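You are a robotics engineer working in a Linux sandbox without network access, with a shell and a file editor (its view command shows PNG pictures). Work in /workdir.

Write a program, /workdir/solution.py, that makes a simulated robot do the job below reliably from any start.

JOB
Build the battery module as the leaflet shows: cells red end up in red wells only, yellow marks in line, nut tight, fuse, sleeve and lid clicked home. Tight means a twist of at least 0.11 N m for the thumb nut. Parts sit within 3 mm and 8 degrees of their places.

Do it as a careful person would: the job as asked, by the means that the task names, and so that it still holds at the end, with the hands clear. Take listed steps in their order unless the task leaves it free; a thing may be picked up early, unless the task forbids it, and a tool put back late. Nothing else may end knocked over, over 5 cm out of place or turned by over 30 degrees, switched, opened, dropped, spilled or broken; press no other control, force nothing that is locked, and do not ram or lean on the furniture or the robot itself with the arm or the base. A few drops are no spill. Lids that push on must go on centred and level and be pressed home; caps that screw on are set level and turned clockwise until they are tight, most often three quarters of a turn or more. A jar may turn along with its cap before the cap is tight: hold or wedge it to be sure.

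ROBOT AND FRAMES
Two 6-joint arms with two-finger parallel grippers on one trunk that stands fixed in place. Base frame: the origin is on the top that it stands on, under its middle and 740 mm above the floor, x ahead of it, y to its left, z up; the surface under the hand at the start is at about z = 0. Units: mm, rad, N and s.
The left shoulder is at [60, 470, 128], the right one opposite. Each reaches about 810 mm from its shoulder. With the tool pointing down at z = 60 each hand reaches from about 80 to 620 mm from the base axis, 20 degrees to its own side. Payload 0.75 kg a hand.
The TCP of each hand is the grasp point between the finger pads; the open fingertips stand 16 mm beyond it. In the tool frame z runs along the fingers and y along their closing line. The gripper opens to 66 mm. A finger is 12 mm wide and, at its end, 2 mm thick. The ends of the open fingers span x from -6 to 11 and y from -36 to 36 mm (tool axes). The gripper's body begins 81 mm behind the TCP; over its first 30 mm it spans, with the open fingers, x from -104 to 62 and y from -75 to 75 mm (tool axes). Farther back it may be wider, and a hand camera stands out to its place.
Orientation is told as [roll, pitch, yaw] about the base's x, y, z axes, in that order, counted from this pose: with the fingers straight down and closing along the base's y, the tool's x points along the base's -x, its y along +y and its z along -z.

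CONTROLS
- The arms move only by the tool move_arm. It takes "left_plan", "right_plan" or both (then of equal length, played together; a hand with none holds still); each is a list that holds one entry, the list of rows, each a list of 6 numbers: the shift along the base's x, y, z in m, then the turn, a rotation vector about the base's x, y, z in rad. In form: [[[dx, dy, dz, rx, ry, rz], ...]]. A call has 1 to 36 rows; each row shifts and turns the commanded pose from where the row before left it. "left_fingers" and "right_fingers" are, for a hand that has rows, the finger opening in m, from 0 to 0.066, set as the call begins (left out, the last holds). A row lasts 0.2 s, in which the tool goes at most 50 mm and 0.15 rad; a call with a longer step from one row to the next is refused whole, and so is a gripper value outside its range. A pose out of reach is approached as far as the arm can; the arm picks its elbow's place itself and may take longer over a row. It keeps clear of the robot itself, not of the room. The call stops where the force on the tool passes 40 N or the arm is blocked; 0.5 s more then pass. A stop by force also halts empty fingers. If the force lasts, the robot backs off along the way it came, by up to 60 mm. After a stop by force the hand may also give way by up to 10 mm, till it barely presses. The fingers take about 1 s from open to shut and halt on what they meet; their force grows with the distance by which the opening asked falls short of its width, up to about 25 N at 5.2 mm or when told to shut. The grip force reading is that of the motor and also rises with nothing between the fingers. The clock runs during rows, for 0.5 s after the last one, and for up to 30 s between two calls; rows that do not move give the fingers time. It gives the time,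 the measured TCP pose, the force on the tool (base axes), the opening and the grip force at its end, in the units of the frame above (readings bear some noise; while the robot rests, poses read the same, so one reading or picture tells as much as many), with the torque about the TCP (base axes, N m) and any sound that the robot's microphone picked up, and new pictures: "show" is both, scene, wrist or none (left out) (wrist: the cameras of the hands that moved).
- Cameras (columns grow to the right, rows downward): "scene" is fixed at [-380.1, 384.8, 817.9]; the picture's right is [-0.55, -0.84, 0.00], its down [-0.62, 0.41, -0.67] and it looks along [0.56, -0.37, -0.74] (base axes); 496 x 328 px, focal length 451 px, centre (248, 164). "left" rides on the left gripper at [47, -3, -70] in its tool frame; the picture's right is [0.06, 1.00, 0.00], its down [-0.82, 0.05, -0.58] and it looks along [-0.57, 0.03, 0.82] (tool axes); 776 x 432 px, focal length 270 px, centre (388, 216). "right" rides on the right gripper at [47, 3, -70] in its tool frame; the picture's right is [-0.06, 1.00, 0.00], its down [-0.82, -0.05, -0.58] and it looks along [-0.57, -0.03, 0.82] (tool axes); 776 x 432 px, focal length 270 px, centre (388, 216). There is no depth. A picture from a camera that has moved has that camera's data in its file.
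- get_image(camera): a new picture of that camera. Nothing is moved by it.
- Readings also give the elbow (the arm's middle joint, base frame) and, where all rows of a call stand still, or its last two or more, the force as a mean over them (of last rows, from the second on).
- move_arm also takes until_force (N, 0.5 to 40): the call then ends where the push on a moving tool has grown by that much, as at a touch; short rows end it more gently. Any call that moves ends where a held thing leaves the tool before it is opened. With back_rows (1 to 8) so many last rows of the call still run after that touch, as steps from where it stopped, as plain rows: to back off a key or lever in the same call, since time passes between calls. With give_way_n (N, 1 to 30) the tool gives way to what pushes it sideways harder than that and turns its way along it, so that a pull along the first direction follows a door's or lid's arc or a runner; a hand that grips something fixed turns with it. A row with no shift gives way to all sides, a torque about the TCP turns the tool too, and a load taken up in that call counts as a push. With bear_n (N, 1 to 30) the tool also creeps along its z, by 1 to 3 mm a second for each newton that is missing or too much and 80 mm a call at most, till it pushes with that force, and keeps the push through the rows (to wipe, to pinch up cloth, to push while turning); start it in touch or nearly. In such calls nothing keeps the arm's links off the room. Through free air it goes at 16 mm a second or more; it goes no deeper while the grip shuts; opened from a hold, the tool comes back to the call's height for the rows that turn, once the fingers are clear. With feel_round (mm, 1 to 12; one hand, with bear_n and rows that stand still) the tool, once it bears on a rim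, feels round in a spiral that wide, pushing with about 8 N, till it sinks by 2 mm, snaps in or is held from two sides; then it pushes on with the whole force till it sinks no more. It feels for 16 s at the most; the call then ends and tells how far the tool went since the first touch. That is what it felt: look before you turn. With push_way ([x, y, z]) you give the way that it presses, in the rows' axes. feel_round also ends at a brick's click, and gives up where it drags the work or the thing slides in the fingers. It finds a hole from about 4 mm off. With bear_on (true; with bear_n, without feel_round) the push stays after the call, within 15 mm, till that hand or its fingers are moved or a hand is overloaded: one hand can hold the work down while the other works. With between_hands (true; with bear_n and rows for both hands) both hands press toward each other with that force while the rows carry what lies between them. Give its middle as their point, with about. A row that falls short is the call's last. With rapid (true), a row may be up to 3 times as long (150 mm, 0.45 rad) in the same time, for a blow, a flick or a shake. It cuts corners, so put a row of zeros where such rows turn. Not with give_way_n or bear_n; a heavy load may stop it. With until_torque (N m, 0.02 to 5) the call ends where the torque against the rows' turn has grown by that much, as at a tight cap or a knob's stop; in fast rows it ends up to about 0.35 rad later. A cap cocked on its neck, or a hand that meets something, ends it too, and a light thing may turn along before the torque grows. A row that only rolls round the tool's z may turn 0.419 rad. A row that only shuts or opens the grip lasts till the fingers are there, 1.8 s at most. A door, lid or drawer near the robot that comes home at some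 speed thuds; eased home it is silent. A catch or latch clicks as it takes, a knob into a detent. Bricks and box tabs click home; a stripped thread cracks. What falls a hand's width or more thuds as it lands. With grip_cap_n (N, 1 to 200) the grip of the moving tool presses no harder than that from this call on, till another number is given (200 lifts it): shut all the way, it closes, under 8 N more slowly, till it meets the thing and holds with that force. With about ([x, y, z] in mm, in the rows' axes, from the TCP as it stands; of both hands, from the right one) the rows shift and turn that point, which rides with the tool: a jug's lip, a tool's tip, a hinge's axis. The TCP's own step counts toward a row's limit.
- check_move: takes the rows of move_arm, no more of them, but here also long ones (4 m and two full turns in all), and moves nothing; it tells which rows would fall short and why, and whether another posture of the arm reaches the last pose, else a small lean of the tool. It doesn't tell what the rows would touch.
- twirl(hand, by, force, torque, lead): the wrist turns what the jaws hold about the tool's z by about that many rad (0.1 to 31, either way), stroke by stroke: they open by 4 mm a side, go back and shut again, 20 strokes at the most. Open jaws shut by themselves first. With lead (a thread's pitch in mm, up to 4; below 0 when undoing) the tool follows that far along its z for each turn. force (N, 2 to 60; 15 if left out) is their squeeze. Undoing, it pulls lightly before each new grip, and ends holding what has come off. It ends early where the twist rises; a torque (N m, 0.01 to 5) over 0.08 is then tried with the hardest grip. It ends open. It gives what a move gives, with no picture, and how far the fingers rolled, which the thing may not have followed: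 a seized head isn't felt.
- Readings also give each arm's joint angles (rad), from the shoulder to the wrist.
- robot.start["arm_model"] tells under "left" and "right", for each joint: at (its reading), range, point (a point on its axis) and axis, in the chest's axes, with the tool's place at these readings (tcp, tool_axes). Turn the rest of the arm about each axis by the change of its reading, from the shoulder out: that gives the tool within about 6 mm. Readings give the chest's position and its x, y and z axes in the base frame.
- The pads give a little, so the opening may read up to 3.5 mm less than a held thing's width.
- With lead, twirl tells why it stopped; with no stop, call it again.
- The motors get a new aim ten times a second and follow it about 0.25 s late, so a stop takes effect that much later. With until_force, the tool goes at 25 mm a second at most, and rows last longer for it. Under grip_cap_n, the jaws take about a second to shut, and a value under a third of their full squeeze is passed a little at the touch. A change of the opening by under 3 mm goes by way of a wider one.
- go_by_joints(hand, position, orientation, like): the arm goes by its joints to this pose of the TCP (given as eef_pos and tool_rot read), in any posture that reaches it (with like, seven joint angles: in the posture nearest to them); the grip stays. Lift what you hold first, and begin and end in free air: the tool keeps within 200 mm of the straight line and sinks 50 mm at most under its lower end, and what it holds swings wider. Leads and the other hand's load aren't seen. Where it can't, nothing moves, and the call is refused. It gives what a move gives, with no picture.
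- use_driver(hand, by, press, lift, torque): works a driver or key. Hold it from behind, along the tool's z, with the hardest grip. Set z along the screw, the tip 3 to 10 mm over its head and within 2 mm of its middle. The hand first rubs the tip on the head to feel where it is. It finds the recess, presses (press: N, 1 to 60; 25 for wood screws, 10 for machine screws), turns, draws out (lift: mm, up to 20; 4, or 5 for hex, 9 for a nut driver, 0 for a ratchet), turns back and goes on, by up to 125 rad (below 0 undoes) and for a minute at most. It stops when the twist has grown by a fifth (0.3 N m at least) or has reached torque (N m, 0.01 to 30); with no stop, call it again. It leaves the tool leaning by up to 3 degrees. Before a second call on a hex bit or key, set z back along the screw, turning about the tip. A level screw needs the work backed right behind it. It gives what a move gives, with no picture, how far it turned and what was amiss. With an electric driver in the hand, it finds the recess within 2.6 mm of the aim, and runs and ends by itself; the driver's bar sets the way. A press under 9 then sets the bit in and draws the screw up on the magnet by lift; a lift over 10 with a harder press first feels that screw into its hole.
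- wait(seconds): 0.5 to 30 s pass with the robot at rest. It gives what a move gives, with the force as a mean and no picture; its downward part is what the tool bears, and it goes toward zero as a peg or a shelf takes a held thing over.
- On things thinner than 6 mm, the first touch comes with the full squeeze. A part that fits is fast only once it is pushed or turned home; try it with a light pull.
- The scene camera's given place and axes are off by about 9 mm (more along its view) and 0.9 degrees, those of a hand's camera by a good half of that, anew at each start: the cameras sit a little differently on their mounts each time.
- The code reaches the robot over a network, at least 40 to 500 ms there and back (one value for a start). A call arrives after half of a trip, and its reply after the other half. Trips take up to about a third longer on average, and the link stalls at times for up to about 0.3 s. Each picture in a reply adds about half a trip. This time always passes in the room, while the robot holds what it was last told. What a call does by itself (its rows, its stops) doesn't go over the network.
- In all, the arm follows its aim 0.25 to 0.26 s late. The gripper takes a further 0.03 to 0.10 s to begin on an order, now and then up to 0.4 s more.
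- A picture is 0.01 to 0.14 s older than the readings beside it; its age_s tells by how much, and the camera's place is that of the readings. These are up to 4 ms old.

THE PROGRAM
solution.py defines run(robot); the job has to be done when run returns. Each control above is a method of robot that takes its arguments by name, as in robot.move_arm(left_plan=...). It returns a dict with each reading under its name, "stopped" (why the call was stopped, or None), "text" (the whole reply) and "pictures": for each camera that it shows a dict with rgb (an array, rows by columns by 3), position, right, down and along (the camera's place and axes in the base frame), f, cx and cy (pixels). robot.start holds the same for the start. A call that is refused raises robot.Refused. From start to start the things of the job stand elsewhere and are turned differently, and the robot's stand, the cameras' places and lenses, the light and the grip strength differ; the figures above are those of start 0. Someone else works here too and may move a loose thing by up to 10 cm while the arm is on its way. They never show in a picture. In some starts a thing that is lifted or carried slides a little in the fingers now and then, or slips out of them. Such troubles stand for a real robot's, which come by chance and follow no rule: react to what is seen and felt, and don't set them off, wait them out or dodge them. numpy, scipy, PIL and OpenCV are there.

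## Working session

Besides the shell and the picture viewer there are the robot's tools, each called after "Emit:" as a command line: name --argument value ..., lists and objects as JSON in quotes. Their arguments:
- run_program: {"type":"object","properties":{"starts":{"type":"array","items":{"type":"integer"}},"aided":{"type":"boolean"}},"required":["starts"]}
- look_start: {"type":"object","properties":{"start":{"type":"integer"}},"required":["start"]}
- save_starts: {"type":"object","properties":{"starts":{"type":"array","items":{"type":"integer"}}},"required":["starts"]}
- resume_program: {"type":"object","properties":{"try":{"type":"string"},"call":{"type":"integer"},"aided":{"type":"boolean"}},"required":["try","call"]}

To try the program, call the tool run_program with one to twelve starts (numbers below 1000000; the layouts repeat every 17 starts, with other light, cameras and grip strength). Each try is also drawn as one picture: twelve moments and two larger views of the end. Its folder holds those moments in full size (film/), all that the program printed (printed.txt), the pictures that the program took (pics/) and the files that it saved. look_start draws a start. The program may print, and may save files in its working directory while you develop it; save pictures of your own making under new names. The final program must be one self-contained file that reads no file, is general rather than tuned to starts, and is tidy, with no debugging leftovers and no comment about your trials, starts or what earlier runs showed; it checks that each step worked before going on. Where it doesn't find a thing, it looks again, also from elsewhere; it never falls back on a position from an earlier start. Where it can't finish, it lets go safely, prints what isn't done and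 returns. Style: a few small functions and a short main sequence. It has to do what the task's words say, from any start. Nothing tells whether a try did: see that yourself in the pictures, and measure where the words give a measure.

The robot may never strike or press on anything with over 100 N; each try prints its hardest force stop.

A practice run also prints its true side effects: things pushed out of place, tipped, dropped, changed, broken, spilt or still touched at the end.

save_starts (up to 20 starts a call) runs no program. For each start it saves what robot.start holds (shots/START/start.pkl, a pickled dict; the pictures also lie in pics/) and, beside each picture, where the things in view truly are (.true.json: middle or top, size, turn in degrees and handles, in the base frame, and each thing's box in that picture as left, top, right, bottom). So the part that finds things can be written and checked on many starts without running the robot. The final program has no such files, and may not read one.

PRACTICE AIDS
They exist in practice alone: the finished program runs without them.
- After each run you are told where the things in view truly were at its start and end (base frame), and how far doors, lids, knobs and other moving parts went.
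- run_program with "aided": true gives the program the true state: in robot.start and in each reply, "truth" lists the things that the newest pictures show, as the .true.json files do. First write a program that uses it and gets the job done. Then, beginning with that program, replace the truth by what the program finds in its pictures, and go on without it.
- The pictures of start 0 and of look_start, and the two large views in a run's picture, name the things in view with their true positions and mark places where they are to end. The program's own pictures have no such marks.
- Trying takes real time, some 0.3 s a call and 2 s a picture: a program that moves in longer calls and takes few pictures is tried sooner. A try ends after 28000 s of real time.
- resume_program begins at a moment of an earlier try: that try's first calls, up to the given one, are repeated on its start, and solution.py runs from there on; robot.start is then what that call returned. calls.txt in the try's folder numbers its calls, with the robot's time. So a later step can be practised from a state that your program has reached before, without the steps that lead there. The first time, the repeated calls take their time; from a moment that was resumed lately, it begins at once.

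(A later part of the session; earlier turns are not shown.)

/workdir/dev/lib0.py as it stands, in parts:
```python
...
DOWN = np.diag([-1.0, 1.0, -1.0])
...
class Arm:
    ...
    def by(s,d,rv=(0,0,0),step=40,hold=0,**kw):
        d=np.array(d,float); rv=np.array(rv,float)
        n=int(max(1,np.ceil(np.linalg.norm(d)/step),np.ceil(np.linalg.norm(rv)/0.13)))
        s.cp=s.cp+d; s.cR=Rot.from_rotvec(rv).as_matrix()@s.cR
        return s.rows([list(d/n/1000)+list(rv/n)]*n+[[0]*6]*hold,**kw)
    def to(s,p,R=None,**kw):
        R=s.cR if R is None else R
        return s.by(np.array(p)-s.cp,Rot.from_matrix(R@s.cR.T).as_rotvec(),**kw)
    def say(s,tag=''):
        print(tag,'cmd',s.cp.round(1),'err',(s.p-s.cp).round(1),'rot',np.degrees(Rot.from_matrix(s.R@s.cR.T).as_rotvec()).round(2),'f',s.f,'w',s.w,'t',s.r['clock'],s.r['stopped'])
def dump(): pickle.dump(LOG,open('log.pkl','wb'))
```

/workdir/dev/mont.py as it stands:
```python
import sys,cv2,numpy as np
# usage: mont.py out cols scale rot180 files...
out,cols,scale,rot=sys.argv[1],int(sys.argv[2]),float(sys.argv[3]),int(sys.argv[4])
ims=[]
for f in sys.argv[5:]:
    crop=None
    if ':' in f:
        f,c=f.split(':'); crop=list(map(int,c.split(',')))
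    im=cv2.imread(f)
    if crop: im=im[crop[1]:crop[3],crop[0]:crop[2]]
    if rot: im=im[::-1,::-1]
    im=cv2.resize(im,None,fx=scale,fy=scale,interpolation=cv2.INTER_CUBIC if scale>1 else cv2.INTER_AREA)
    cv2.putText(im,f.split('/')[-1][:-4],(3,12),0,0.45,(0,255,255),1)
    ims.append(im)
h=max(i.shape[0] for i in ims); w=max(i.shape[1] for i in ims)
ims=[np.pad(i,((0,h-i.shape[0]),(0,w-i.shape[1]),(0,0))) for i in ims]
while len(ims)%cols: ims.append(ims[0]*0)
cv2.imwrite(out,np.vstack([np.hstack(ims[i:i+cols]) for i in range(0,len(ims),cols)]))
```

View /workdir/tmp/a.png

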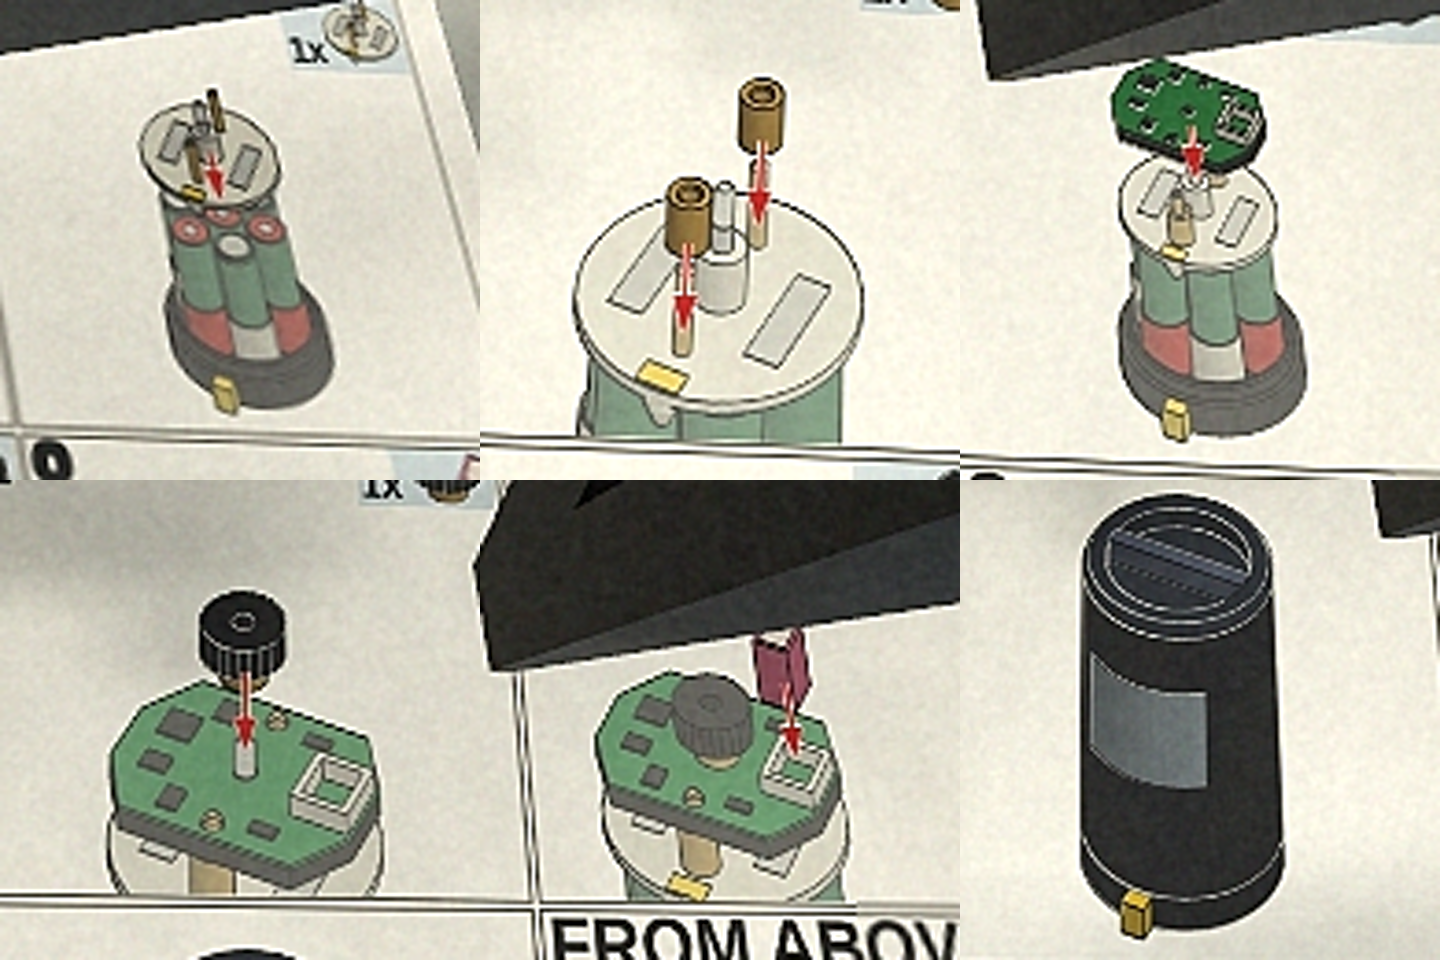

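```bash
cd /workdir; cat >> dev/lib0.py <<'E'
SH={'left':np.array([60,470.]),'right':np.array([60,-470.])}
def Rz(a): return Rot.from_rotvec([0,0,a]).as_matrix()
def Ry(a): return Rot.from_rotvec([0,a,0]).as_matrix()
def ori(yaw,tilt=0): return Rz(yaw)@Ry(-tilt)@DOWN
def az(hand,p): d=np.array(p[:2])-SH[hand]; return np.arctan2(d[1],d[0])
def thing(r,name): return [t for t in r['truth'] if t['name']==name]
E
cat dev/lib0.py > solution.py; cat >> solution.py <<'E'
def tour(A,c,top,views,safe=200):
    c=np.array(c[:2]); a=az(A.hand,c)
    A.to([*A.cp[:2],safe]); A.to([*c,safe],ori(a))
    for dy,tilt,back,h in views:
        y=a+dy
        A.to([*(c-back*np.array([np.cos(y),np.sin(y)])),top+h],ori(y,tilt),show='wrist',hold=1); A.say()
def run(robot):
    t0=time.time()
    L=Arm(robot,'left'); R=Arm(robot,'right'); S=robot.start
    L.to([300,400,300])
    V=[(0,-0.5,0,45),(0,0,10,35),(1.2,0,10,35),(-1.2,0,10,35),(0,0.4,40,35)]
    for n in ('thumb nut','pink fuse','control board','module lid','link plate','contact pillar'):
        t=thing(S,n)[0]; print(n); tour(R,t['centre'],t['foot_top_z'][1],V)
    t=thing(S,'module sleeve')[0]; tour(R,t['centre'],135,[(0,0,40,40),(0,0,120,40)],220)
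    R.to([300,-400,300],ori(0))
    t=thing(S,'module foot')[0]; tour(L,t['centre'],53,[(0,0,30,100),(0,0,10,40),(1.2,0,10,40),(2.4,0,10,40),(-1.2,0,10,40),(0,0.5,60,40)])
    t=thing(S,'battery cell')[0]; tour(L,t['centre'],70,V[:2]+V[4:])
    for w in (40,21,10,0):
        L.by([0,0,0],fingers=w,hold=3,show='wrist'); L.say()
    dump(); print(time.time()-t0)
E
```

```text
(no output)
```

Emit:
run_program --starts '[6,11]' --aided true

```text
start 6: the program ran to its end; ended at 164 s after 65 calls; force stops 0; side effects: none; picture: runs/004_start6/film.png
truly, at the start (base frame, mm): battery cell middle [159.0, 250.0, 35.0], turned 174.0 degrees; battery cell middle [267.0, 267.0, 43.0], turned -109.0 degrees; battery cell middle [333.0, 297.0, 43.0], turned -109.0 degrees; battery cell middle [251.0, 220.0, 43.0], turned -109.0 degrees; battery cell middle [300.0, 203.0, 43.0], turned -109.0 degrees; battery cell middle [391.0, -28.0, 35.0], turned 128.0 degrees; battery cell middle [316.0, 250.0, 43.0], turned -109.0 degrees; link plate middle [130.0, -77.0, 25.0], turned -97.0 degrees; contact pillar middle [251.0, -114.0, 8.0], turned -150.0 degrees; contact pillar middle [482.0, -241.0, 8.0], turned -123.0 degrees; control board middle [173.0, -303.0, 8.0], turned -90.0 degrees; thumb nut middle [202.0, -443.0, 10.0], turned -24.0 degrees; pink fuse middle [339.0, -419.0, 12.0], turned -128.0 degrees; module sleeve middle [440.0, -110.0, 68.0], turned -99.0 degrees; module lid middle [409.0, -332.0, 8.0], turned -53.0 degrees; module foot middle [281.0, 0.0, 31.0], turned -90.0 degrees
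truly, at the end (base frame, mm): battery cell middle [159.0, 250.0, 35.0], turned 174.0 degrees; battery cell middle [267.0, 267.0, 43.0], turned -109.0 degrees; battery cell middle [333.0, 297.0, 43.0], turned -109.0 degrees; battery cell middle [251.0, 220.0, 43.0], turned -109.0 degrees; battery cell middle [300.0, 203.0, 43.0], turned -109.0 degrees; battery cell middle [391.0, -28.0, 35.0], turned 128.0 degrees; battery cell middle [316.0, 250.0, 43.0], turned -109.0 degrees; link plate middle [130.0, -77.0, 25.0], turned -97.0 degrees; contact pillar middle [251.0, -114.0, 8.0], turned -150.0 degrees; contact pillar middle [482.0, -241.0, 8.0], turned -123.0 degrees; control board middle [173.0, -303.0, 8.0], turned -90.0 degrees; thumb nut middle [202.0, -443.0, 10.0], turned -24.0 degrees; pink fuse middle [339.0, -419.0, 12.0], turned -128.0 degrees; module sleeve middle [449.0, -131.0, 68.0], turned -79.0 degrees; module lid middle [409.0, -332.0, 8.0], turned -53.0 degrees; cell board middle [284.0, 235.0, 11.0], turned -109.0 degrees
5. ] err [17.7  3.5 -3.7] rot [-6.81 17.75 -1.43] f [ 2.1 11.8 -2.1] w 66.1 t 93.0 None
 cmd [ 123.  -116.4   85. ] err [22.   3.7 -1. ] rot [-19.49   3.09  -3.19] f [ 3.5  9.4 -0.4] w 66.1 t 96.3 None
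contact pillar
 cmd [ 251. -114.   61.] err [21.   3.2  0. ] rot [-17.77   7.12  -1.16] f [ -8.3 -14.   -0.1] w 66.1 t 101.8 None
 cmd [ 246.3 -122.8   51. ] err [18.5  3.2 -4.9] rot [-18.32   8.19  -1.47] f [ 6.4 11.6 -2.1] w 66.1 t 103.9 None
 cmd [ 257.5 -121.6   51. ] err [21.   1.5 -4.6] rot [-14.32 -12.    -2.48] f [ 3.3  8.2 -2.2] w 66.1 t 107.2 None
 cmd [ 241.1 -112.8   51. ] err [16.5  4.5 -4.8] rot [-0.8  18.91 -1.39] f [ 6.6  9.8 -2.5] w 66.1 t 112.4 None
 cmd [ 232.1 -149.2   51. ] err [20.2  3.3 -1. ] rot [-17.47   8.81  -3.21] f [ 5.6  7.3 -1.6] w 66.1 t 115.8 None
 cmd [ 411.  -137.5  175. ] err [-41.6  -6.7  -7.5] rot [-9.72  8.68  3.59] f [12.  12.2  3. ] w 66.1 t 121.4 None
 cmd [ 352.9 -192.5  175. ] err [-38.9  -9.2  -2. ] rot [-9.42  8.41  3.42] f [8.6 8.1 1.8] w 66.1 t 123.2 None
 cmd [268.2  27.1 153. ] err [ 0.6  1.6 -9.2] rot [0.7  1.6  0.43] f [  6.8 -13.8   1.6] w 66.1 t 131.9 None
 cmd [276.7   9.   93. ] err [1.2 2.1 2.6] rot [-0.55  0.88  0.53] f [1.  0.  3.1] w 66.1 t 133.6 None
 cmd [271.   -0.7  93. ] err [-0.7  4.8 -1.2] rot [ 0.3  -0.21 -0.04] f [-5.2 11.8 -1.8] w 66.1 t 137.0 None
 cmd [278.   -9.5  93. ] err [-1.4  3.  -1.6] rot [ 1.61 -0.62 -0.22] f [-5.4 12.9 -2.6] w 66.1 t 140.3 None
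 cmd [287.9   7.2  93. ] err [ -9.7 -11.1  -1.5] rot [   1.47    1.93 -117.05] f [-1.7  4.5 -0.1] w 66.1 t 142.7 None
 cmd [255.5  54.3  93. ] err [ 23.9 -57.2  -4.6] rot [-16.08  37.31 169.85] f [ 2.7 -8.4  1.6] w 66.1 t 144.0 None
 cmd [159. 250. 115.] err [ 25.9 -55.2   3.8] rot [  51.02 -109.58  126.96] f [-3.8  8.5  0.4] w 66.1 t 149.9 None
 cmd [154.9 259.1 105. ] err [ 26.3 -57.1   1.8] rot [ 20.03 -41.33 168.89] f [ 5.1 -8.6 -1.6] w 66.1 t 152.1 None
 cmd [142.6 286.5 105. ] err [ 26.4 -57.5   2.9] rot [ -8.45  22.27 173.23] f [ 3.3 -7.4  0.1] w 66.1 t 154.2 None
 cmd [142.6 286.5 105. ] err [ 25.9 -57.5   2.9] rot [ -8.38  22.3  173.24] f [ 0.8 -6.  -0.4] w 40.0 t 156.6 None
 cmd [142.6 286.5 105. ] err [ 26.  -57.6   3.1] rot [ -8.57  22.79 173.17] f [ 2.2 -6.8 -0.1] w 20.9 t 158.9 None
 cmd [142.6 286.5 105. ] err [ 25.6 -57.    3.3] rot [ -8.47  22.54 173.21] f [ 1.2 -2.1 -1.4] w 9.9 t 161.1 None
 cmd [142.6 286.5 105. ] err [ 25.7 -56.9   3.3] rot [ -8.63  22.48 173.18] f [ 1.6 -3.8 -0.7] w 0.0 t 163.2 None
85.36988949775696

start 11: the program crashed; ended at 117 s after 48 calls; force stops 1, the hardest at 51 N; side effects: none; picture: runs/004_start11/film.png
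truly, at the start (base frame, mm): battery cell middle [108.0, 156.0, 35.0], turned -46.0 degrees; battery cell middle [171.0, 224.0, 35.0], turned -43.0 degrees; battery cell middle [334.0, 236.0, 43.0], turned -74.0 degrees; battery cell middle [312.0, 125.0, 43.0], turned -74.0 degrees; battery cell middle [361.0, 140.0, 43.0], turned -74.0 degrees; battery cell middle [247.0, -166.0, 35.0], turned -145.0 degrees; battery cell middle [348.0, 188.0, 43.0], turned -74.0 degrees; link plate middle [119.0, -216.0, 25.0], turned -22.0 degrees; contact pillar middle [107.0, -33.0, 8.0], turned -152.0 degrees; contact pillar middle [242.0, -224.0, 8.0], turned -170.0 degrees; control board middle [231.0, -478.0, 13.0], turned 55.0 degrees; thumb nut middle [498.0, -441.0, 10.0], turned 106.0 degrees; pink fuse middle [317.0, -177.0, 12.0], turned 53.0 degrees; module sleeve middle [403.0, -180.0, 68.0], turned 14.0 degrees; module lid middle [511.0, -322.0, 8.0], turned -87.0 degrees; cell board middle [330.0, 157.0, 11.0], turned -74.0 degrees
truly, at the end (base frame, mm): battery cell middle [108.0, 156.0, 35.0], turned -46.0 degrees; battery cell middle [171.0, 224.0, 35.0], turned -43.0 degrees; battery cell middle [334.0, 236.0, 43.0], turned -74.0 degrees; battery cell middle [312.0, 125.0, 43.0], turned -74.0 degrees; battery cell middle [361.0, 140.0, 43.0], turned -74.0 degrees; battery cell middle [247.0, -166.0, 35.0], turned -145.0 degrees; battery cell middle [348.0, 188.0, 43.0], turned -74.0 degrees; link plate middle [119.0, -216.0, 25.0], turned -22.0 degrees; contact pillar middle [107.0, -33.0, 8.0], turned -152.0 degrees; control board middle [231.0, -478.0, 13.0], turned 55.0 degrees; thumb nut middle [498.0, -441.0, 10.0], turned 106.0 degrees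; pink fuse middle [317.0, -177.0, 12.0], turned 53.0 degrees; module sleeve middle [420.0, -166.0, 68.0], turned 8.0 degrees; module lid middle [511.0, -322.0, 8.0], turned -87.0 degrees; parts board middle [282.0, -370.0, 8.0], turned -92.0 degrees; cell board middle [330.0, 157.0, 11.0], turned -74.0 degrees
476.1   62. ] err [-0.  -2.6 55.8] rot [ 0.62 -7.34 -1.97] f [2.4 0.4 3.8] w 66.0 t 54.8 None
module lid
 cmd [ 511. -322.   60.] err [-0.5 -5.  48.9] rot [ 1.22 -6.46 -1.84] f [-16.4  -6.   -3.5] w 66.0 t 60.4 None
 cmd [ 501.5 -325.1   50. ] err [-1.3 -4.1 42.1] rot [ 1.83 -5.31 -1.83] f [12.6  4.2 -0.9] w 66.0 t 62.1 None
 cmd [ 510.5 -332.    50. ] err [-3.2 -2.5 48. ] rot [ 6.9   1.02 -1.63] f [-3.4  0.1 -0.2] w 66.0 t 65.0 None
 cmd [ 504.7 -314.3   50. ] err [-3.  -6.8 48.2] rot [-5.91 -3.71 -1.54] f [-10.6  -4.6  -0.5] w 66.0 t 69.8 None
 cmd [ 473.  -334.5   50. ] err [-1.2 -2.7 46. ] rot [ 2.61 -5.13 -1.59] f [ 8.6  3.6 -1.4] w 66.0 t 72.7 None
link plate
 cmd [ 119. -216.   95.] err [ 1.4 -5.8 54.3] rot [ 6.98 -2.33 -1.65] f [ 0.7 -0.2  2.6] w 66.0 t 78.5 None
 cmd [ 116.7 -225.7   85. ] err [-0.4 -4.6 53.5] rot [ 6.39 -1.36 -1.79] f [1.  7.  1.4] w 66.0 t 80.2 None
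 cmd [ 127.3 -221.6   85. ] err [-0.8 -8.3 51.9] rot [ 2.96  6.47 -1.78] f [-3.6 -4.9 -2.8] w 66.0 t 83.1 None
 cmd [ 109.1 -217.4   85. ] err [ 0.5 -8.9 51.2] rot [ 0.24 -7.31 -1.85] f [-0.3 -6.3 -3. ] w 66.0 t 87.9 None
 cmd [ 109.9 -255.    85. ] err [-0.1 -5.9 54.2] rot [ 6.76 -0.85 -1.63] f [-1.3  5.   3. ] w 66.0 t 90.8 None
contact pillar
 cmd [107. -33.  61.] err [ 2.  -8.7 49.9] rot [ 6.23 -1.41 -1.75] f [ -0.7 -14.1  -2.8] w 66.0 t 95.6 None
 cmd [105.9 -42.9  51. ] err [ 0.4 -6.7 45.1] rot [ 5.49 -0.41 -2.14] f [ 0.7 11.7 -0.6] w 66.0 t 97.3 None
 cmd [115.9 -37.6  51. ] err [-1.7 -9.9 49.2] rot [ 1.86  6.94 -1.88] f [-1.7 -6.   0.2] w 66.0 t 100.2 None
 cmd [ 97.3 -35.6  51. ] err [  1.5 -10.8  48.8] rot [ 0.77 -7.14 -1.47] f [-0.2 -9.9 -0.5] w 66.0 t 105.0 None
 cmd [102.7 -72.8  51. ] err [-2.  -6.4 47.4] rot [ 6.16  0.31 -1.63] f [ 0.2  8.4 -0.2] w 66.0 t 107.9 None
 cmd [ 372.5 -205.8  175. ] err [ 0.1 -1.9 44.8] rot [ 3.91 -4.13 -1.52] f [7.7 7.9 3.2] w 66.0 t 113.1 None
 cmd [ 311.4 -257.5  175. ] err [ 0.1 -3.3 49.5] rot [ 4.23 -4.53 -1.69] f [5.8 6.  3.2] w 66.0 t 114.6 None
Traceback (most recent call last):
  File "solution.py", line 51, in run
    t=thing(S,'module foot')[0]; tour(L,t['centre'],53,[(0,0,30,100),(0,0,10,40),(1.2,0,10,40),(2.4,0,10,40),(-1.2,0,10,40),(0,0.5,60,40)])
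      ~~~~~~~~~~~~~~~~~~~~~~^^^
IndexError: list index out of range
```

```bash
cd /workdir/runs; ls; ls 004*/pics | grep png | tr '\n' ' '
```

```text
002_start1
003_start13
004_start11
004_start6
000_left.png 000_right.png 000_scene.png 005_right.png 006_right.png 007_right.png 009_right.png 010_right.png 014_right.png 016_right.png 017_right.png 018_right.png 020_right.png 024_right.png 025_right.png 026_right.png 028_right.png 029_right.png 033_right.png 035_right.png 036_right.png 037_right.png 039_right.png 043_right.png 044_right.png 045_right.png 047_right.png 048_right.png 052_right.png 053_right.png 055_right.png 056_right.png 058_right.png 062_right.png 063_right.png 000_left.png 000_right.png 000_scene.png 005_right.png 006_right.png 007_right.png 009_right.png 010_right.png 014_right.png 015_right.png 017_right.png 018_right.png 020_right.png 024_right.png 025_right.png 027_right.png 028_right.png 030_right.png 034_right.png 035_right.png 037_right.png 038_right.png 040_right.png 044_right.png 045_right.png 047_right.png 048_right.png 050_right.png 054_right.png 055_right.png 057_right.png 058_right.png 060_right.png 064_right.png 065_right.png 070_left.png 071_left.png 072_left.png 074_left.png 075_left.png 076_left.png 080_left.png 081_left.png 082_left.png 084_left.png 085_left.png 086_left.png 087_left.png 
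```

```bash
cd /workdir/runs/004_start6/pics; C=":258,0,518,200"; python3 /workdir/dev/mont.py /workdir/tmp/a.png 4 1.9 1 005_right.png$C 006_right.png$C 010_right.png$C 014_right.png$C 015_right.png$C 017_right.png$C 018_right.png$C 020_right.png$C 025_right.png$C 027_right.png$C 028_right.png$C 030_right.png$C 035_right.png$C 037_right.png$C 038_right.png$C 040_right.png$C;  python3 /workdir/dev/mont.py /workdir/tmp/b.png 4 1.9 1 045_right.png$C 047_right.png$C 048_right.png$C 050_right.png$C 055_right.png$C 060_right.png$C 070_left.png$C 071_left.png$C 072_left.png$C 074_left.png$C 080_left.png$C 081_left.png$C
```

```text
(no output)
```

View /workdir/tmp/a.png

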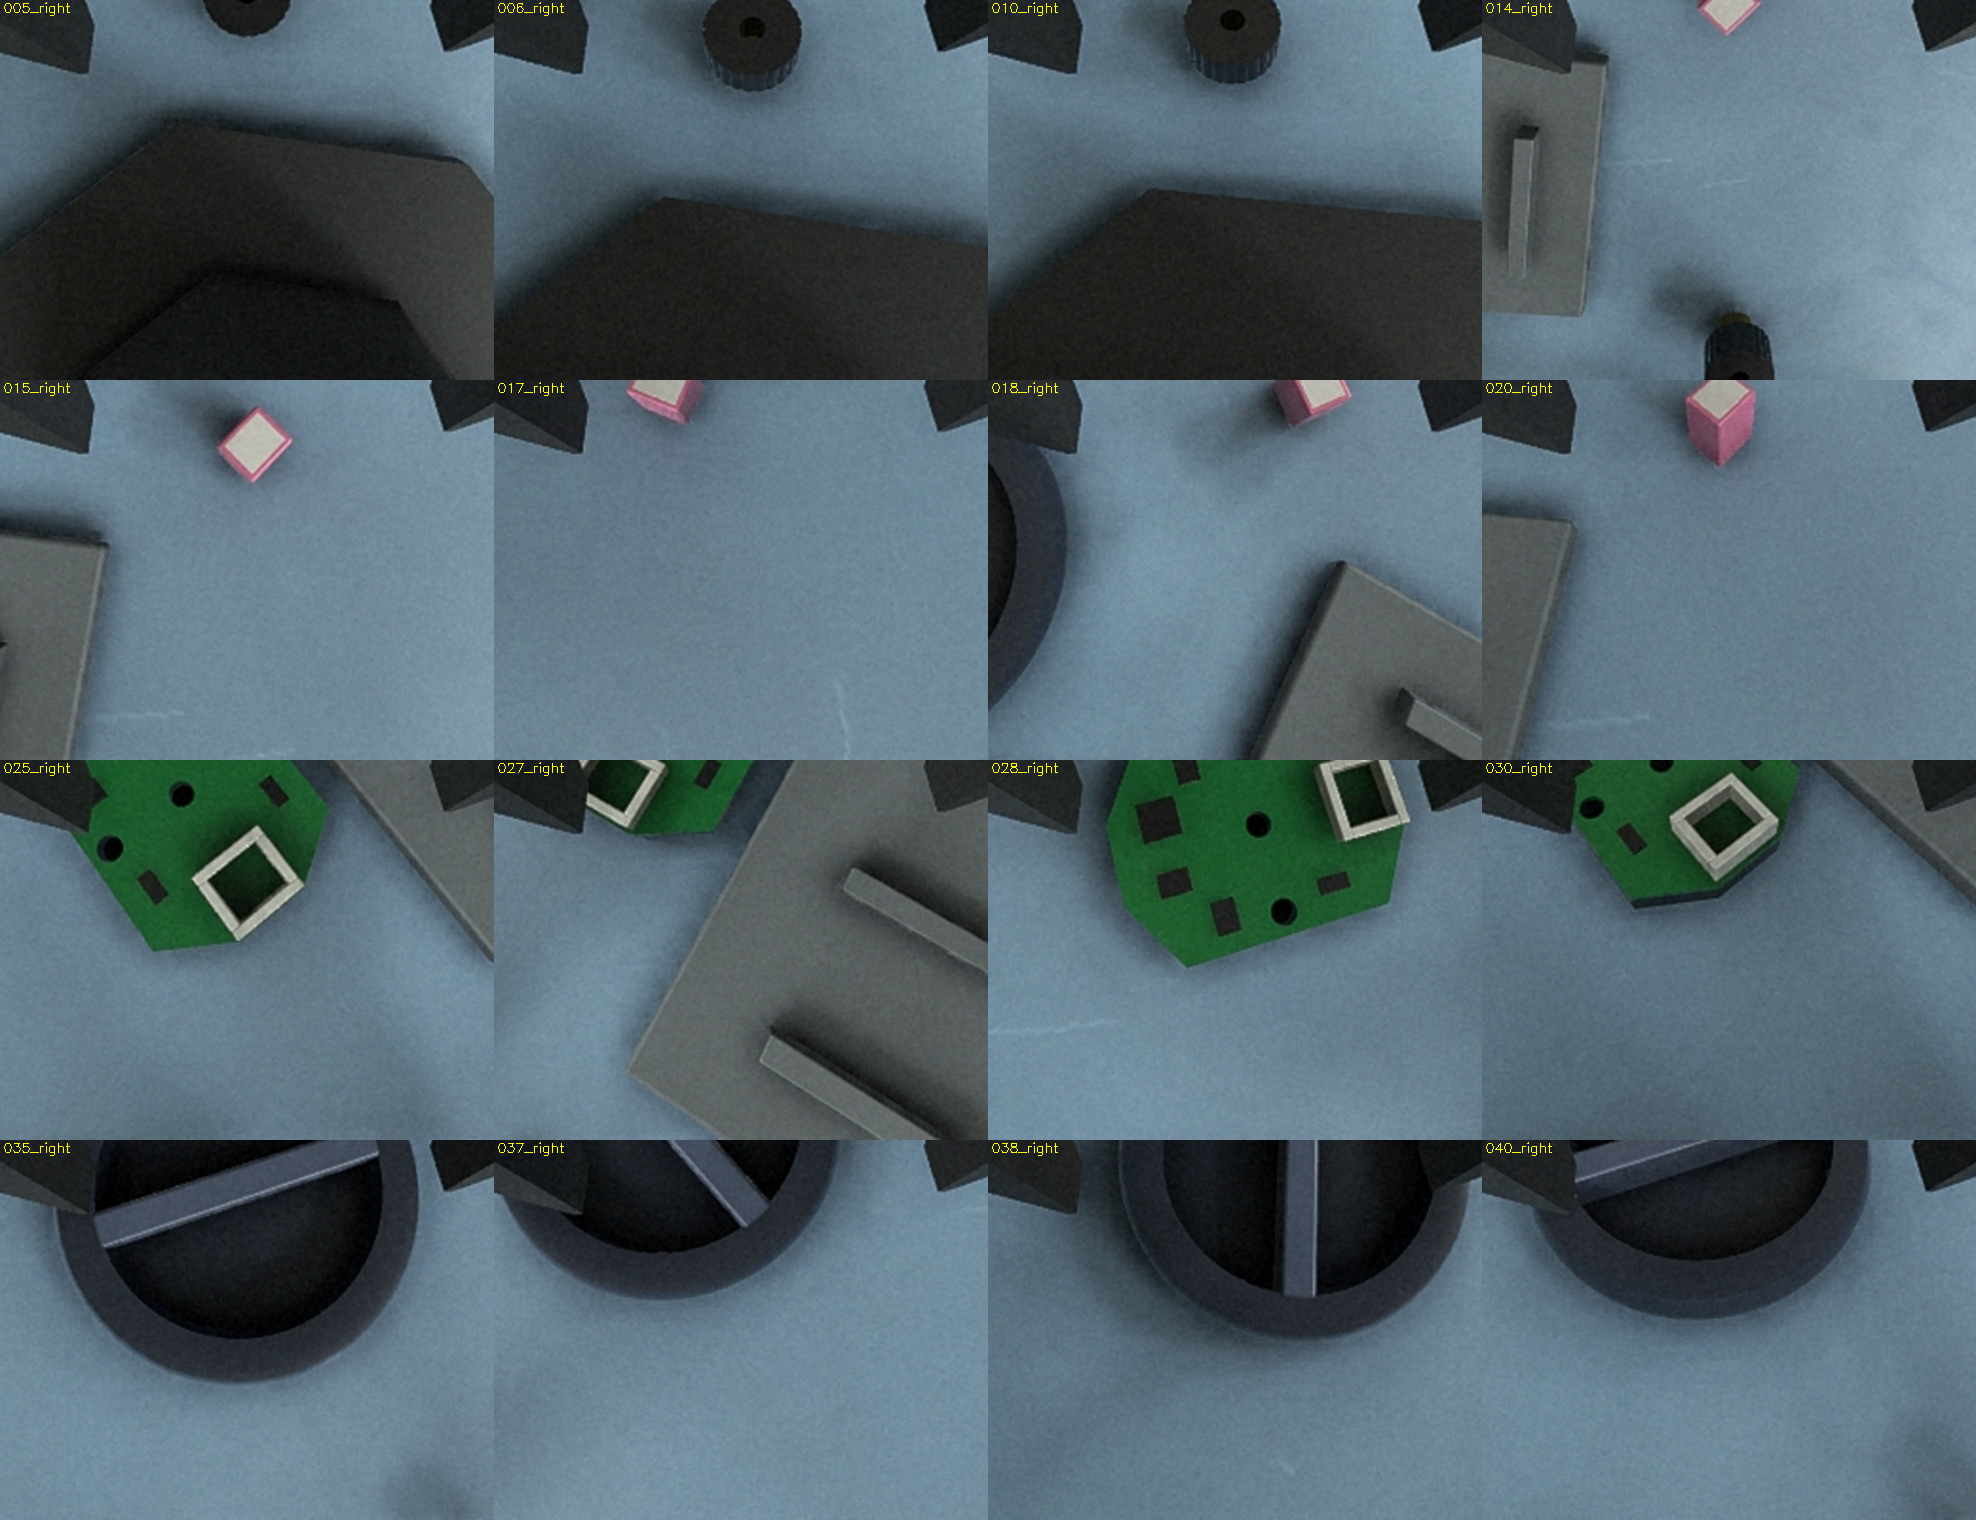

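View /workdir/tmp/b.png

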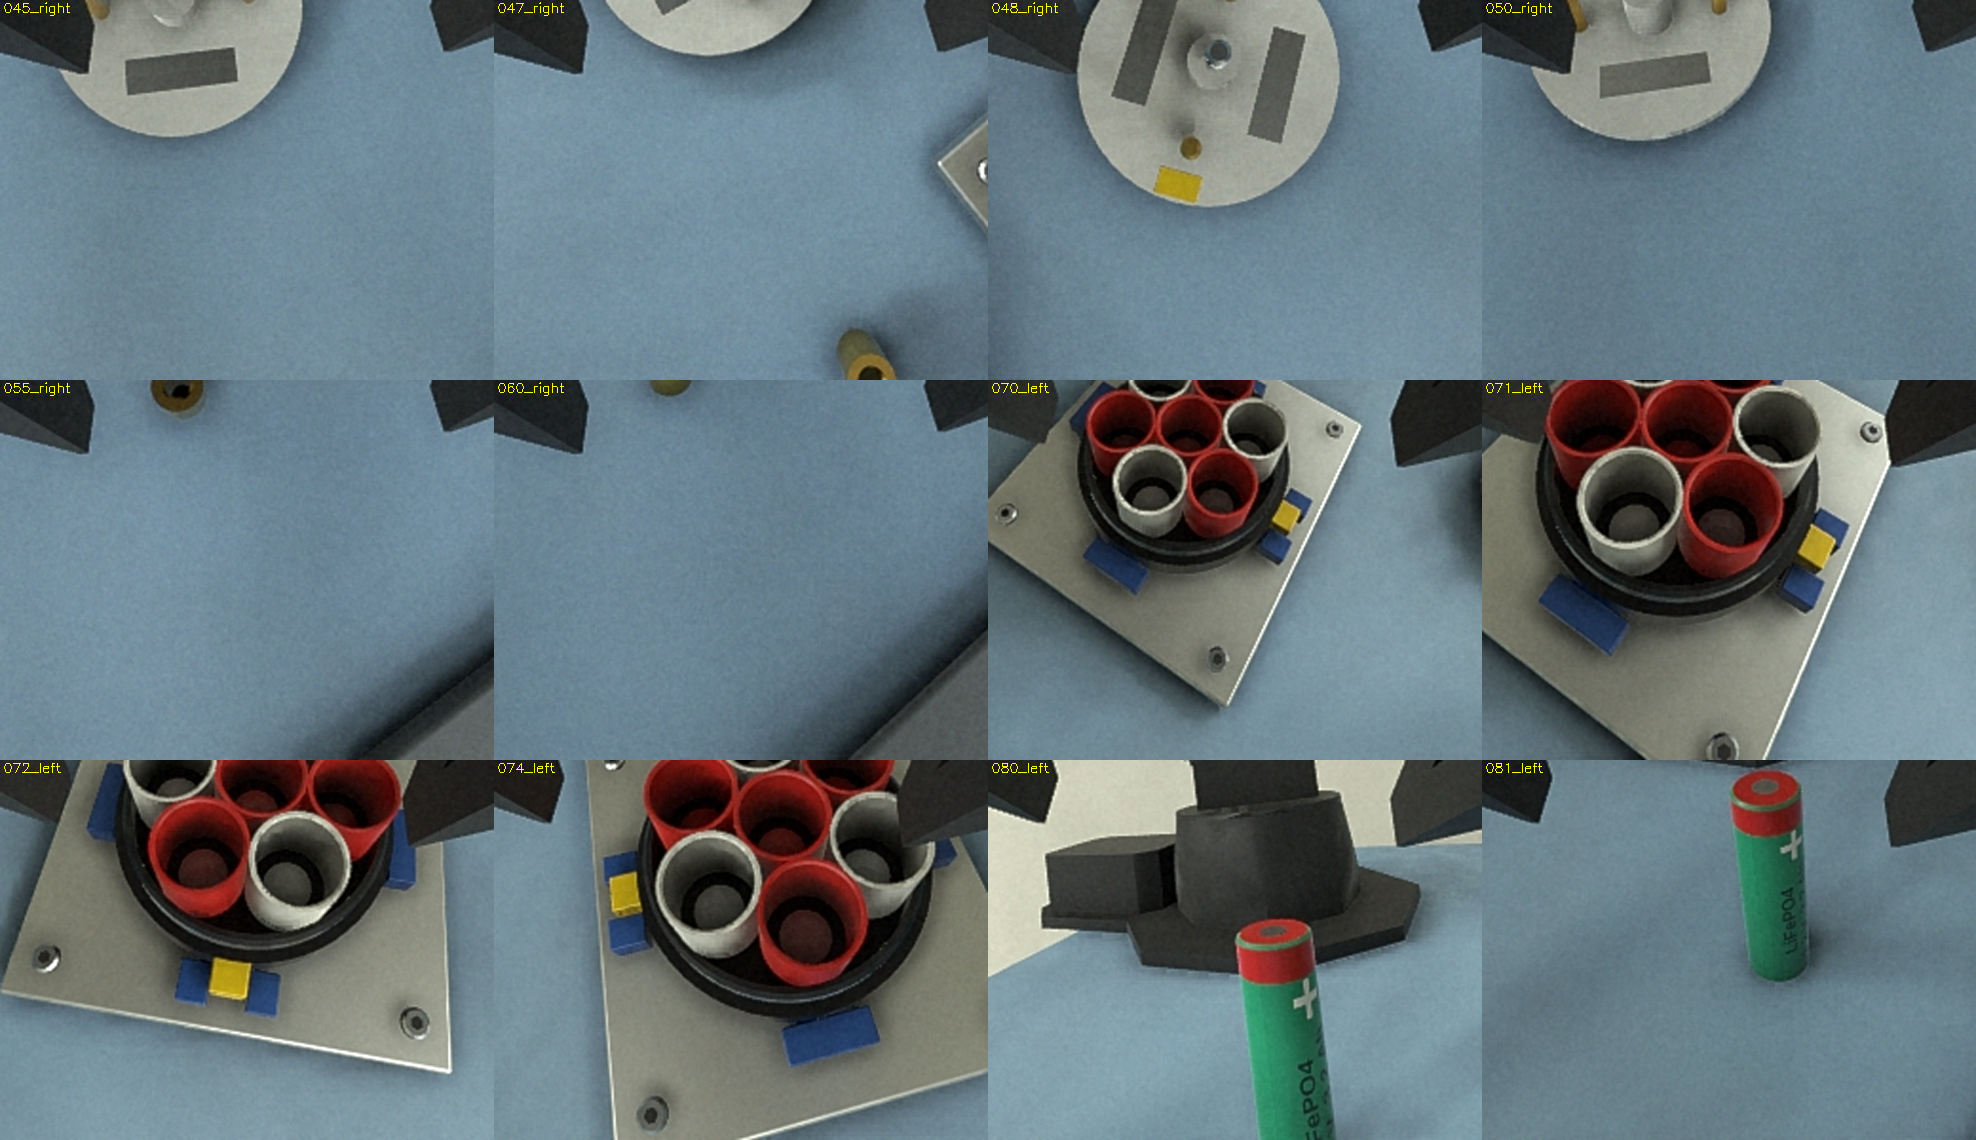

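```bash
cd /workdir
python3 - <<'E'
import pickle,numpy as np
for d in ('004_start6','004_start11'):
    L=pickle.load(open(f'runs/{d}/log.pkl','rb'))
    base=set(L[0].keys())
    for i,r in enumerate(L):
        ex={k:v for k,v in r.items() if k not in base and 'allow' not in k}
        if ex or r['stopped']: print(d,i,r['clock'],r['stopped'],ex, r['right_joint angles'], r['right_eef_pos'])
m=L[0]['arm_model']['left']
P=np.array(m['point']); print(np.linalg.norm(P[3]-P[1]),np.linalg.norm(P[5]-P[3]),np.linalg.norm(np.array(m['tcp'])-P[5]))
u=P[3]-P[1]; f=P[5]-P[3]; q=m['at']
print('upper from vertical',np.arctan2(np.hypot(*u[:2]),u[2]),q[1],'fore from vertical',np.arctan2(np.hypot(*f[:2]),f[2]),q[1]+q[3])
E
sed -n 20,32p runs/004_start6/printed.txt; tail -3 runs/004_start6/calls.txt
```

```text
004_start6 7 11.8 None {'right hand out of reach, approached as far as the arm can': "row 2 (row 2: the arm would meet the robot's body; short by 1.0 mm and 0.07 rad)"} [0.145, -0.642, 0.0, 2.709, 0.023, 1.075, -0.225] [190.1, -446.9, 61.4]
004_start6 8 13.8 None {'right hand out of reach, approached as far as the arm can': "row 4 (row 4: the arm would meet the robot's body; short by 1.0 mm and 0.087 rad)"} [0.166, -0.651, 0.0, 2.709, 0.017, 1.07, 0.222] [190.9, -444.8, 62.6]
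004_start6 9 15.5 None {'right hand out of reach, approached as far as the arm can': "row 3 (row 3: the arm would meet the robot's body; short by 3.0 mm and 0.122 rad)"} [0.209, -0.752, 0.0, 2.754, -0.021, 1.063, 0.086] [184.3, -447.3, 63.2]
004_start6 46 119.8 None {'right hand out of reach, approached as far as the arm can': 'row 5 (row 5: joint 5 at its end (1 is at the shoulder); short by 28.0 mm and 0.07 rad)'} [0.817, 0.773, 0.0, 0.412, -0.012, 2.173, -0.014] [395.4, -116.5, 218.6]
004_start6 56 142.7 None {'left hand out of reach, approached as far as the arm can': 'row 6 (row 6: joint 6 at its end (1 is at the shoulder); short by 1.0 mm and 0.122 rad)'} [0.281, -0.333, 0.0, 1.676, 0.031, 2.011, 0.227] [258.6, -406.9, 303.8]
004_start6 57 144.0 None {'left hand out of reach, approached as far as the arm can': 'row 1 (row 1: joint 6 at its end (1 is at the shoulder); short by 5.0 mm and 0.122 rad)'} [0.281, -0.333, 0.0, 1.676, 0.031, 2.011, 0.227] [258.5, -406.9, 303.8]
004_start6 63 156.6 None {'left_mean force': [1.82, -6.16, -0.03], 'right_mean force': [0.99, 0.51, -0.07]} [0.281, -0.335, 0.0, 1.674, 0.031, 2.012, 0.229] [258.4, -407.0, 304.6]
004_start6 64 158.9 None {'left_mean force': [2.48, -6.77, 0.05], 'right_mean force': [1.07, 0.31, -0.19]} [0.281, -0.335, 0.0, 1.674, 0.031, 2.012, 0.229] [258.4, -407.1, 304.7]
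004_start6 65 161.1 None {'left_mean force': [1.17, -2.77, -0.72], 'right_mean force': [1.16, 0.46, -0.16]} [0.279, -0.335, 0.0, 1.674, 0.031, 2.012, 0.229] [258.4, -407.1, 304.8]
004_start6 66 163.2 None {'left_mean force': [1.64, -3.4, -0.71], 'right_mean force': [1.11, 0.29, -0.35]} [0.279, -0.335, 0.0, 1.674, 0.031, 2.012, 0.229] [258.4, -407.1, 304.8]
 cmd [ 409. -332.   60.] err [17.4  3.9  1.3] rot [-9.04 17.18 -0.84] f [-12.9  -5.    0.9] w 66.1 t 61.5 None
 cmd [ 399.7 -335.7   50. ] err [18.6  4.5 -3.7] rot [-8.71 17.96 -1.53] f [10.3  4.7 -1.7] w 66.1 t 63.7 None
 cmd [ 409.1 -342.    50. ] err [21.   0.9 -3.2] rot [-19.03   0.04  -2.54] f [10.2  4.5 -2.8] w 66.1 t 67.0 None
 cmd [ 402.2 -324.7   50. ] err [17.9  4.3 -2.6] rot [11.97 14.97 -1.49] f [ 9.9  3.5 -2.5] w 66.1 t 72.2 None
 cmd [ 371.8 -346.7   50. ] err [20.5  1.2 -0.4] rot [-7.47 18.26 -3.33] f [ 7.2  2.  -1.4] w 66.1 t 75.5 None
link plate
 cmd [130. -77.  95.] err [21.6 -0.6  0.3] rot [-19.01   1.18  -1.38] f [ -3.7 -16.   -0.3] w 66.1 t 82.3 None
 cmd [128.2 -86.8  85. ] err [19.5  2.3 -4.6] rot [-19.97   2.03  -1.47] f [ 2.2 12.3 -1.3] w 66.1 t 84.5 None
 cmd [138.5 -82.2  85. ] err [22.9  2.1 -2.5] rot [ -9.75 -15.73  -2.6 ] f [ 2.1 11.7 -1.8] w 66.1 t 87.8 None
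 cmd [120.2 -78.9  85. ] err [17.7  3.5 -3.7] rot [-6.81 17.75 -1.43] f [ 2.1 11.8 -2.1] w 66.1 t 93.0 None
 cmd [ 123.  -116.4   85. ] err [22.   3.7 -1. ] rot [-19.49   3.09  -3.19] f [ 3.5  9.4 -0.4] w 66.1 t 96.3 None
contact pillar
 cmd [ 251. -114.   61.] err [21.   3.2  0. ] rot [-17.77   7.12  -1.16] f [ -8.3 -14.   -0.1] w 66.1 t 101.8 None
63 158.9 s move_arm
64 161.1 s move_arm
65 163.2 s move_armTraceback (most recent call last):
  File "<stdin>", line 3, in <module>
FileNotFoundError: [Errno 2] No such file or directory: 'runs/004_start11/log.pkl'
```

```bash
cd /workdir; python3 - <<'E'
import pickle,numpy as np
from scipy.spatial.transform import Rotation as Rot
from scipy.optimize import least_squares
L=pickle.load(open(f'runs/004_start6/log.pkl','rb'))+pickle.load(open(f'runs/003_start13/log.pkl','rb'))
for h in ('left','right'):
    m=L[0]['arm_model'][h]
    P=np.array(m['point']); print(np.linalg.norm(P[3]-P[1]),np.linalg.norm(P[5]-P[3]),np.linalg.norm(np.array(m['tcp'])-P[5]))
    u=P[3]-P[1]; f=P[5]-P[3]; q=m['at']
    print('upper from vertical',np.arctan2(np.hypot(*u[:2]),u[2])-q[1],'fore from vertical',np.arctan2(np.hypot(*f[:2]),f[2])-q[1]-q[3])
    def fk(q):
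        p=np.array(m['tcp']); R=np.array(m['tool_axes']).T
        for i in range(6,-1,-1):
            T=Rot.from_rotvec(np.array(m['axis'][i])*(q[i]-m['at'][i])).as_matrix(); p=P[i]+T@(p-P[i]); R=T@R
        return p+[0,0,128],R
    E=[]
    for r in L:
        p,R=fk(r[h+'_joint angles']); R2=Rot.from_euler('xyz',r[h+'_tool_rot']).as_matrix()@np.diag([-1,1,-1])
        E.append([*(p-r[h+'_eef_pos']),*Rot.from_matrix(R@R2.T).as_rotvec()])
    print(np.mean(E,0).round(4),np.std(E,0).round(4))
    C=[]
    for r in L[:60]:
        if h in r['pictures']:
            c=r['pictures'][h]; R2=Rot.from_euler('xyz',r[h+'_tool_rot']).as_matrix()@np.diag([-1,1,-1])
            C.append([*(R2.T@(c['position']-r[h+'_eef_pos'])),*(R2.T@c['right']),*(R2.T@c['along'])])
    print(np.mean(C,0).round(4),np.std(C,0).round(4))
for s in range(17):
    r=pickle.load(open(f'shots/{s}/start.pkl','rb')); o=[]
    for h in ('left','right'):
        c=r['pictures'][h]; R2=Rot.from_euler('xyz',r[h+'_tool_rot']).as_matrix()@np.diag([-1,1,-1])
        o+=[(R2.T@(c['position']-r[h+'_eef_pos'])).round(1),(R2.T@c['along']).round(3),c['rgb'].shape[:2]]
    print(s,*o)
E
python3 dev/mont.py tmp/a.png 4 0.5 0 shots/{1,2,3,4,5,7,8,9}/pics/000_{left,right}.png
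```

```text
305.92580799925986 299.97936595706045 199.7423089883563
upper from vertical 0.19595125797196303 fore from vertical 0.0002493356893860099
[-1.462e-01  3.500e-03 -8.400e-02 -1.000e-04  2.000e-04  5.000e-04] [0.2329 0.1712 0.2565 0.0008 0.001  0.0009]
[ 4.7311e+01 -2.9093e+00 -7.0195e+01  5.9500e-02  9.9830e-01  7.0000e-04
 -5.7370e-01  3.3700e-02  8.1830e-01] [0.1467 0.1693 0.2025 0.0006 0.     0.0012 0.0009 0.001  0.0007]
305.8756610127717 300.0490293268752 199.7485669535579
upper from vertical 0.1958023549822746 fore from vertical 0.00014506292120630704
[-0.0092 -0.0138 -0.0935 -0.0001 -0.     -0.0001] [0.2418 0.1975 0.2327 0.0009 0.001  0.0009]
[ 4.69208e+01  3.34910e+00 -6.99434e+01 -6.06000e-02  9.98200e-01
  8.00000e-04 -5.73600e-01 -3.54000e-02  8.18400e-01] [3.855e-01 4.024e-01 2.721e-01 6.000e-04 1.000e-04 8.000e-04 8.000e-04
 7.000e-04 6.000e-04]
0 [ 47.1  -3.1 -70.1] [-0.574  0.034  0.818] (432, 776) [ 48.3   2.4 -70. ] [-0.574 -0.035  0.818] (432, 776)
1 [ 47.1  -2.9 -70.2] [-0.574  0.036  0.818] (432, 776) [ 46.9   2.3 -69.8] [-0.575 -0.035  0.817] (432, 776)
2 [ 47.4  -2.8 -70.1] [-0.573  0.035  0.819] (432, 776) [ 46.6   2.5 -69.8] [-0.574 -0.035  0.818] (432, 776)
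3 [ 47.7  -2.7 -70.4] [-0.573  0.035  0.819] (432, 776) [ 46.6   3.4 -69.7] [-0.574 -0.034  0.818] (432, 776)
4 [ 47.3  -2.9 -70.3] [-0.571  0.034  0.82 ] (432, 776) [ 46.6   3.1 -69.4] [-0.572 -0.035  0.82 ] (432, 776)
5 [ 46.9  -3.1 -70.4] [-0.573  0.037  0.819] (432, 776) [ 48.2   2.5 -69.8] [-0.573 -0.033  0.819] (432, 776)
6 [ 47.5  -2.9 -70.3] [-0.574  0.033  0.819] (432, 776) [ 46.9   3.5 -69.7] [-0.575 -0.036  0.818] (432, 776)
7 [ 46.4  -2.5 -69.3] [-0.573  0.034  0.819] (432, 776) [ 44.4   1.7 -66.1] [-0.574 -0.033  0.818] (432, 776)
8 [ 47.5  -2.9 -70.2] [-0.575  0.033  0.818] (432, 776) [ 47.2   3.6 -69.6] [-0.574 -0.036  0.818] (432, 776)
9 [ 47.4  -2.9 -70.5] [-0.574  0.035  0.818] (432, 776) [ 46.6   2.5 -69.5] [-0.575 -0.035  0.818] (432, 776)
10 [ 47.2  -2.9 -70.1] [-0.575  0.035  0.818] (432, 776) [ 45.9   3.  -69.9] [-0.573 -0.035  0.819] (432, 776)
11 [ 47.1  -2.6 -70.3] [-0.574  0.033  0.818] (432, 776) [ 47.3   1.9 -69.7] [-0.575 -0.033  0.818] (432, 776)
12 [ 47.4  -2.8 -70.5] [-0.575  0.034  0.817] (432, 776) [ 47.9   3.3 -69.6] [-0.575 -0.034  0.818] (432, 776)
13 [ 47.3  -2.6 -70.2] [-0.574  0.034  0.818] (432, 776) [ 46.6   3.2 -69.7] [-0.574 -0.034  0.818] (432, 776)
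14 [ 47.4  -2.7 -70.1] [-0.574  0.034  0.818] (432, 776) [ 48.3   3.7 -69.6] [-0.573 -0.035  0.819] (432, 776)
15 [ 47.3  -2.7 -70.2] [-0.575  0.035  0.817] (432, 776) [ 47.5   3.7 -69.8] [-0.576 -0.035  0.817] (432, 776)
16 [ 47.6  -3.  -69.9] [-0.576  0.036  0.817] (432, 776) [ 47.4   3.7 -69.6] [-0.576 -0.034  0.817] (432, 776)
```

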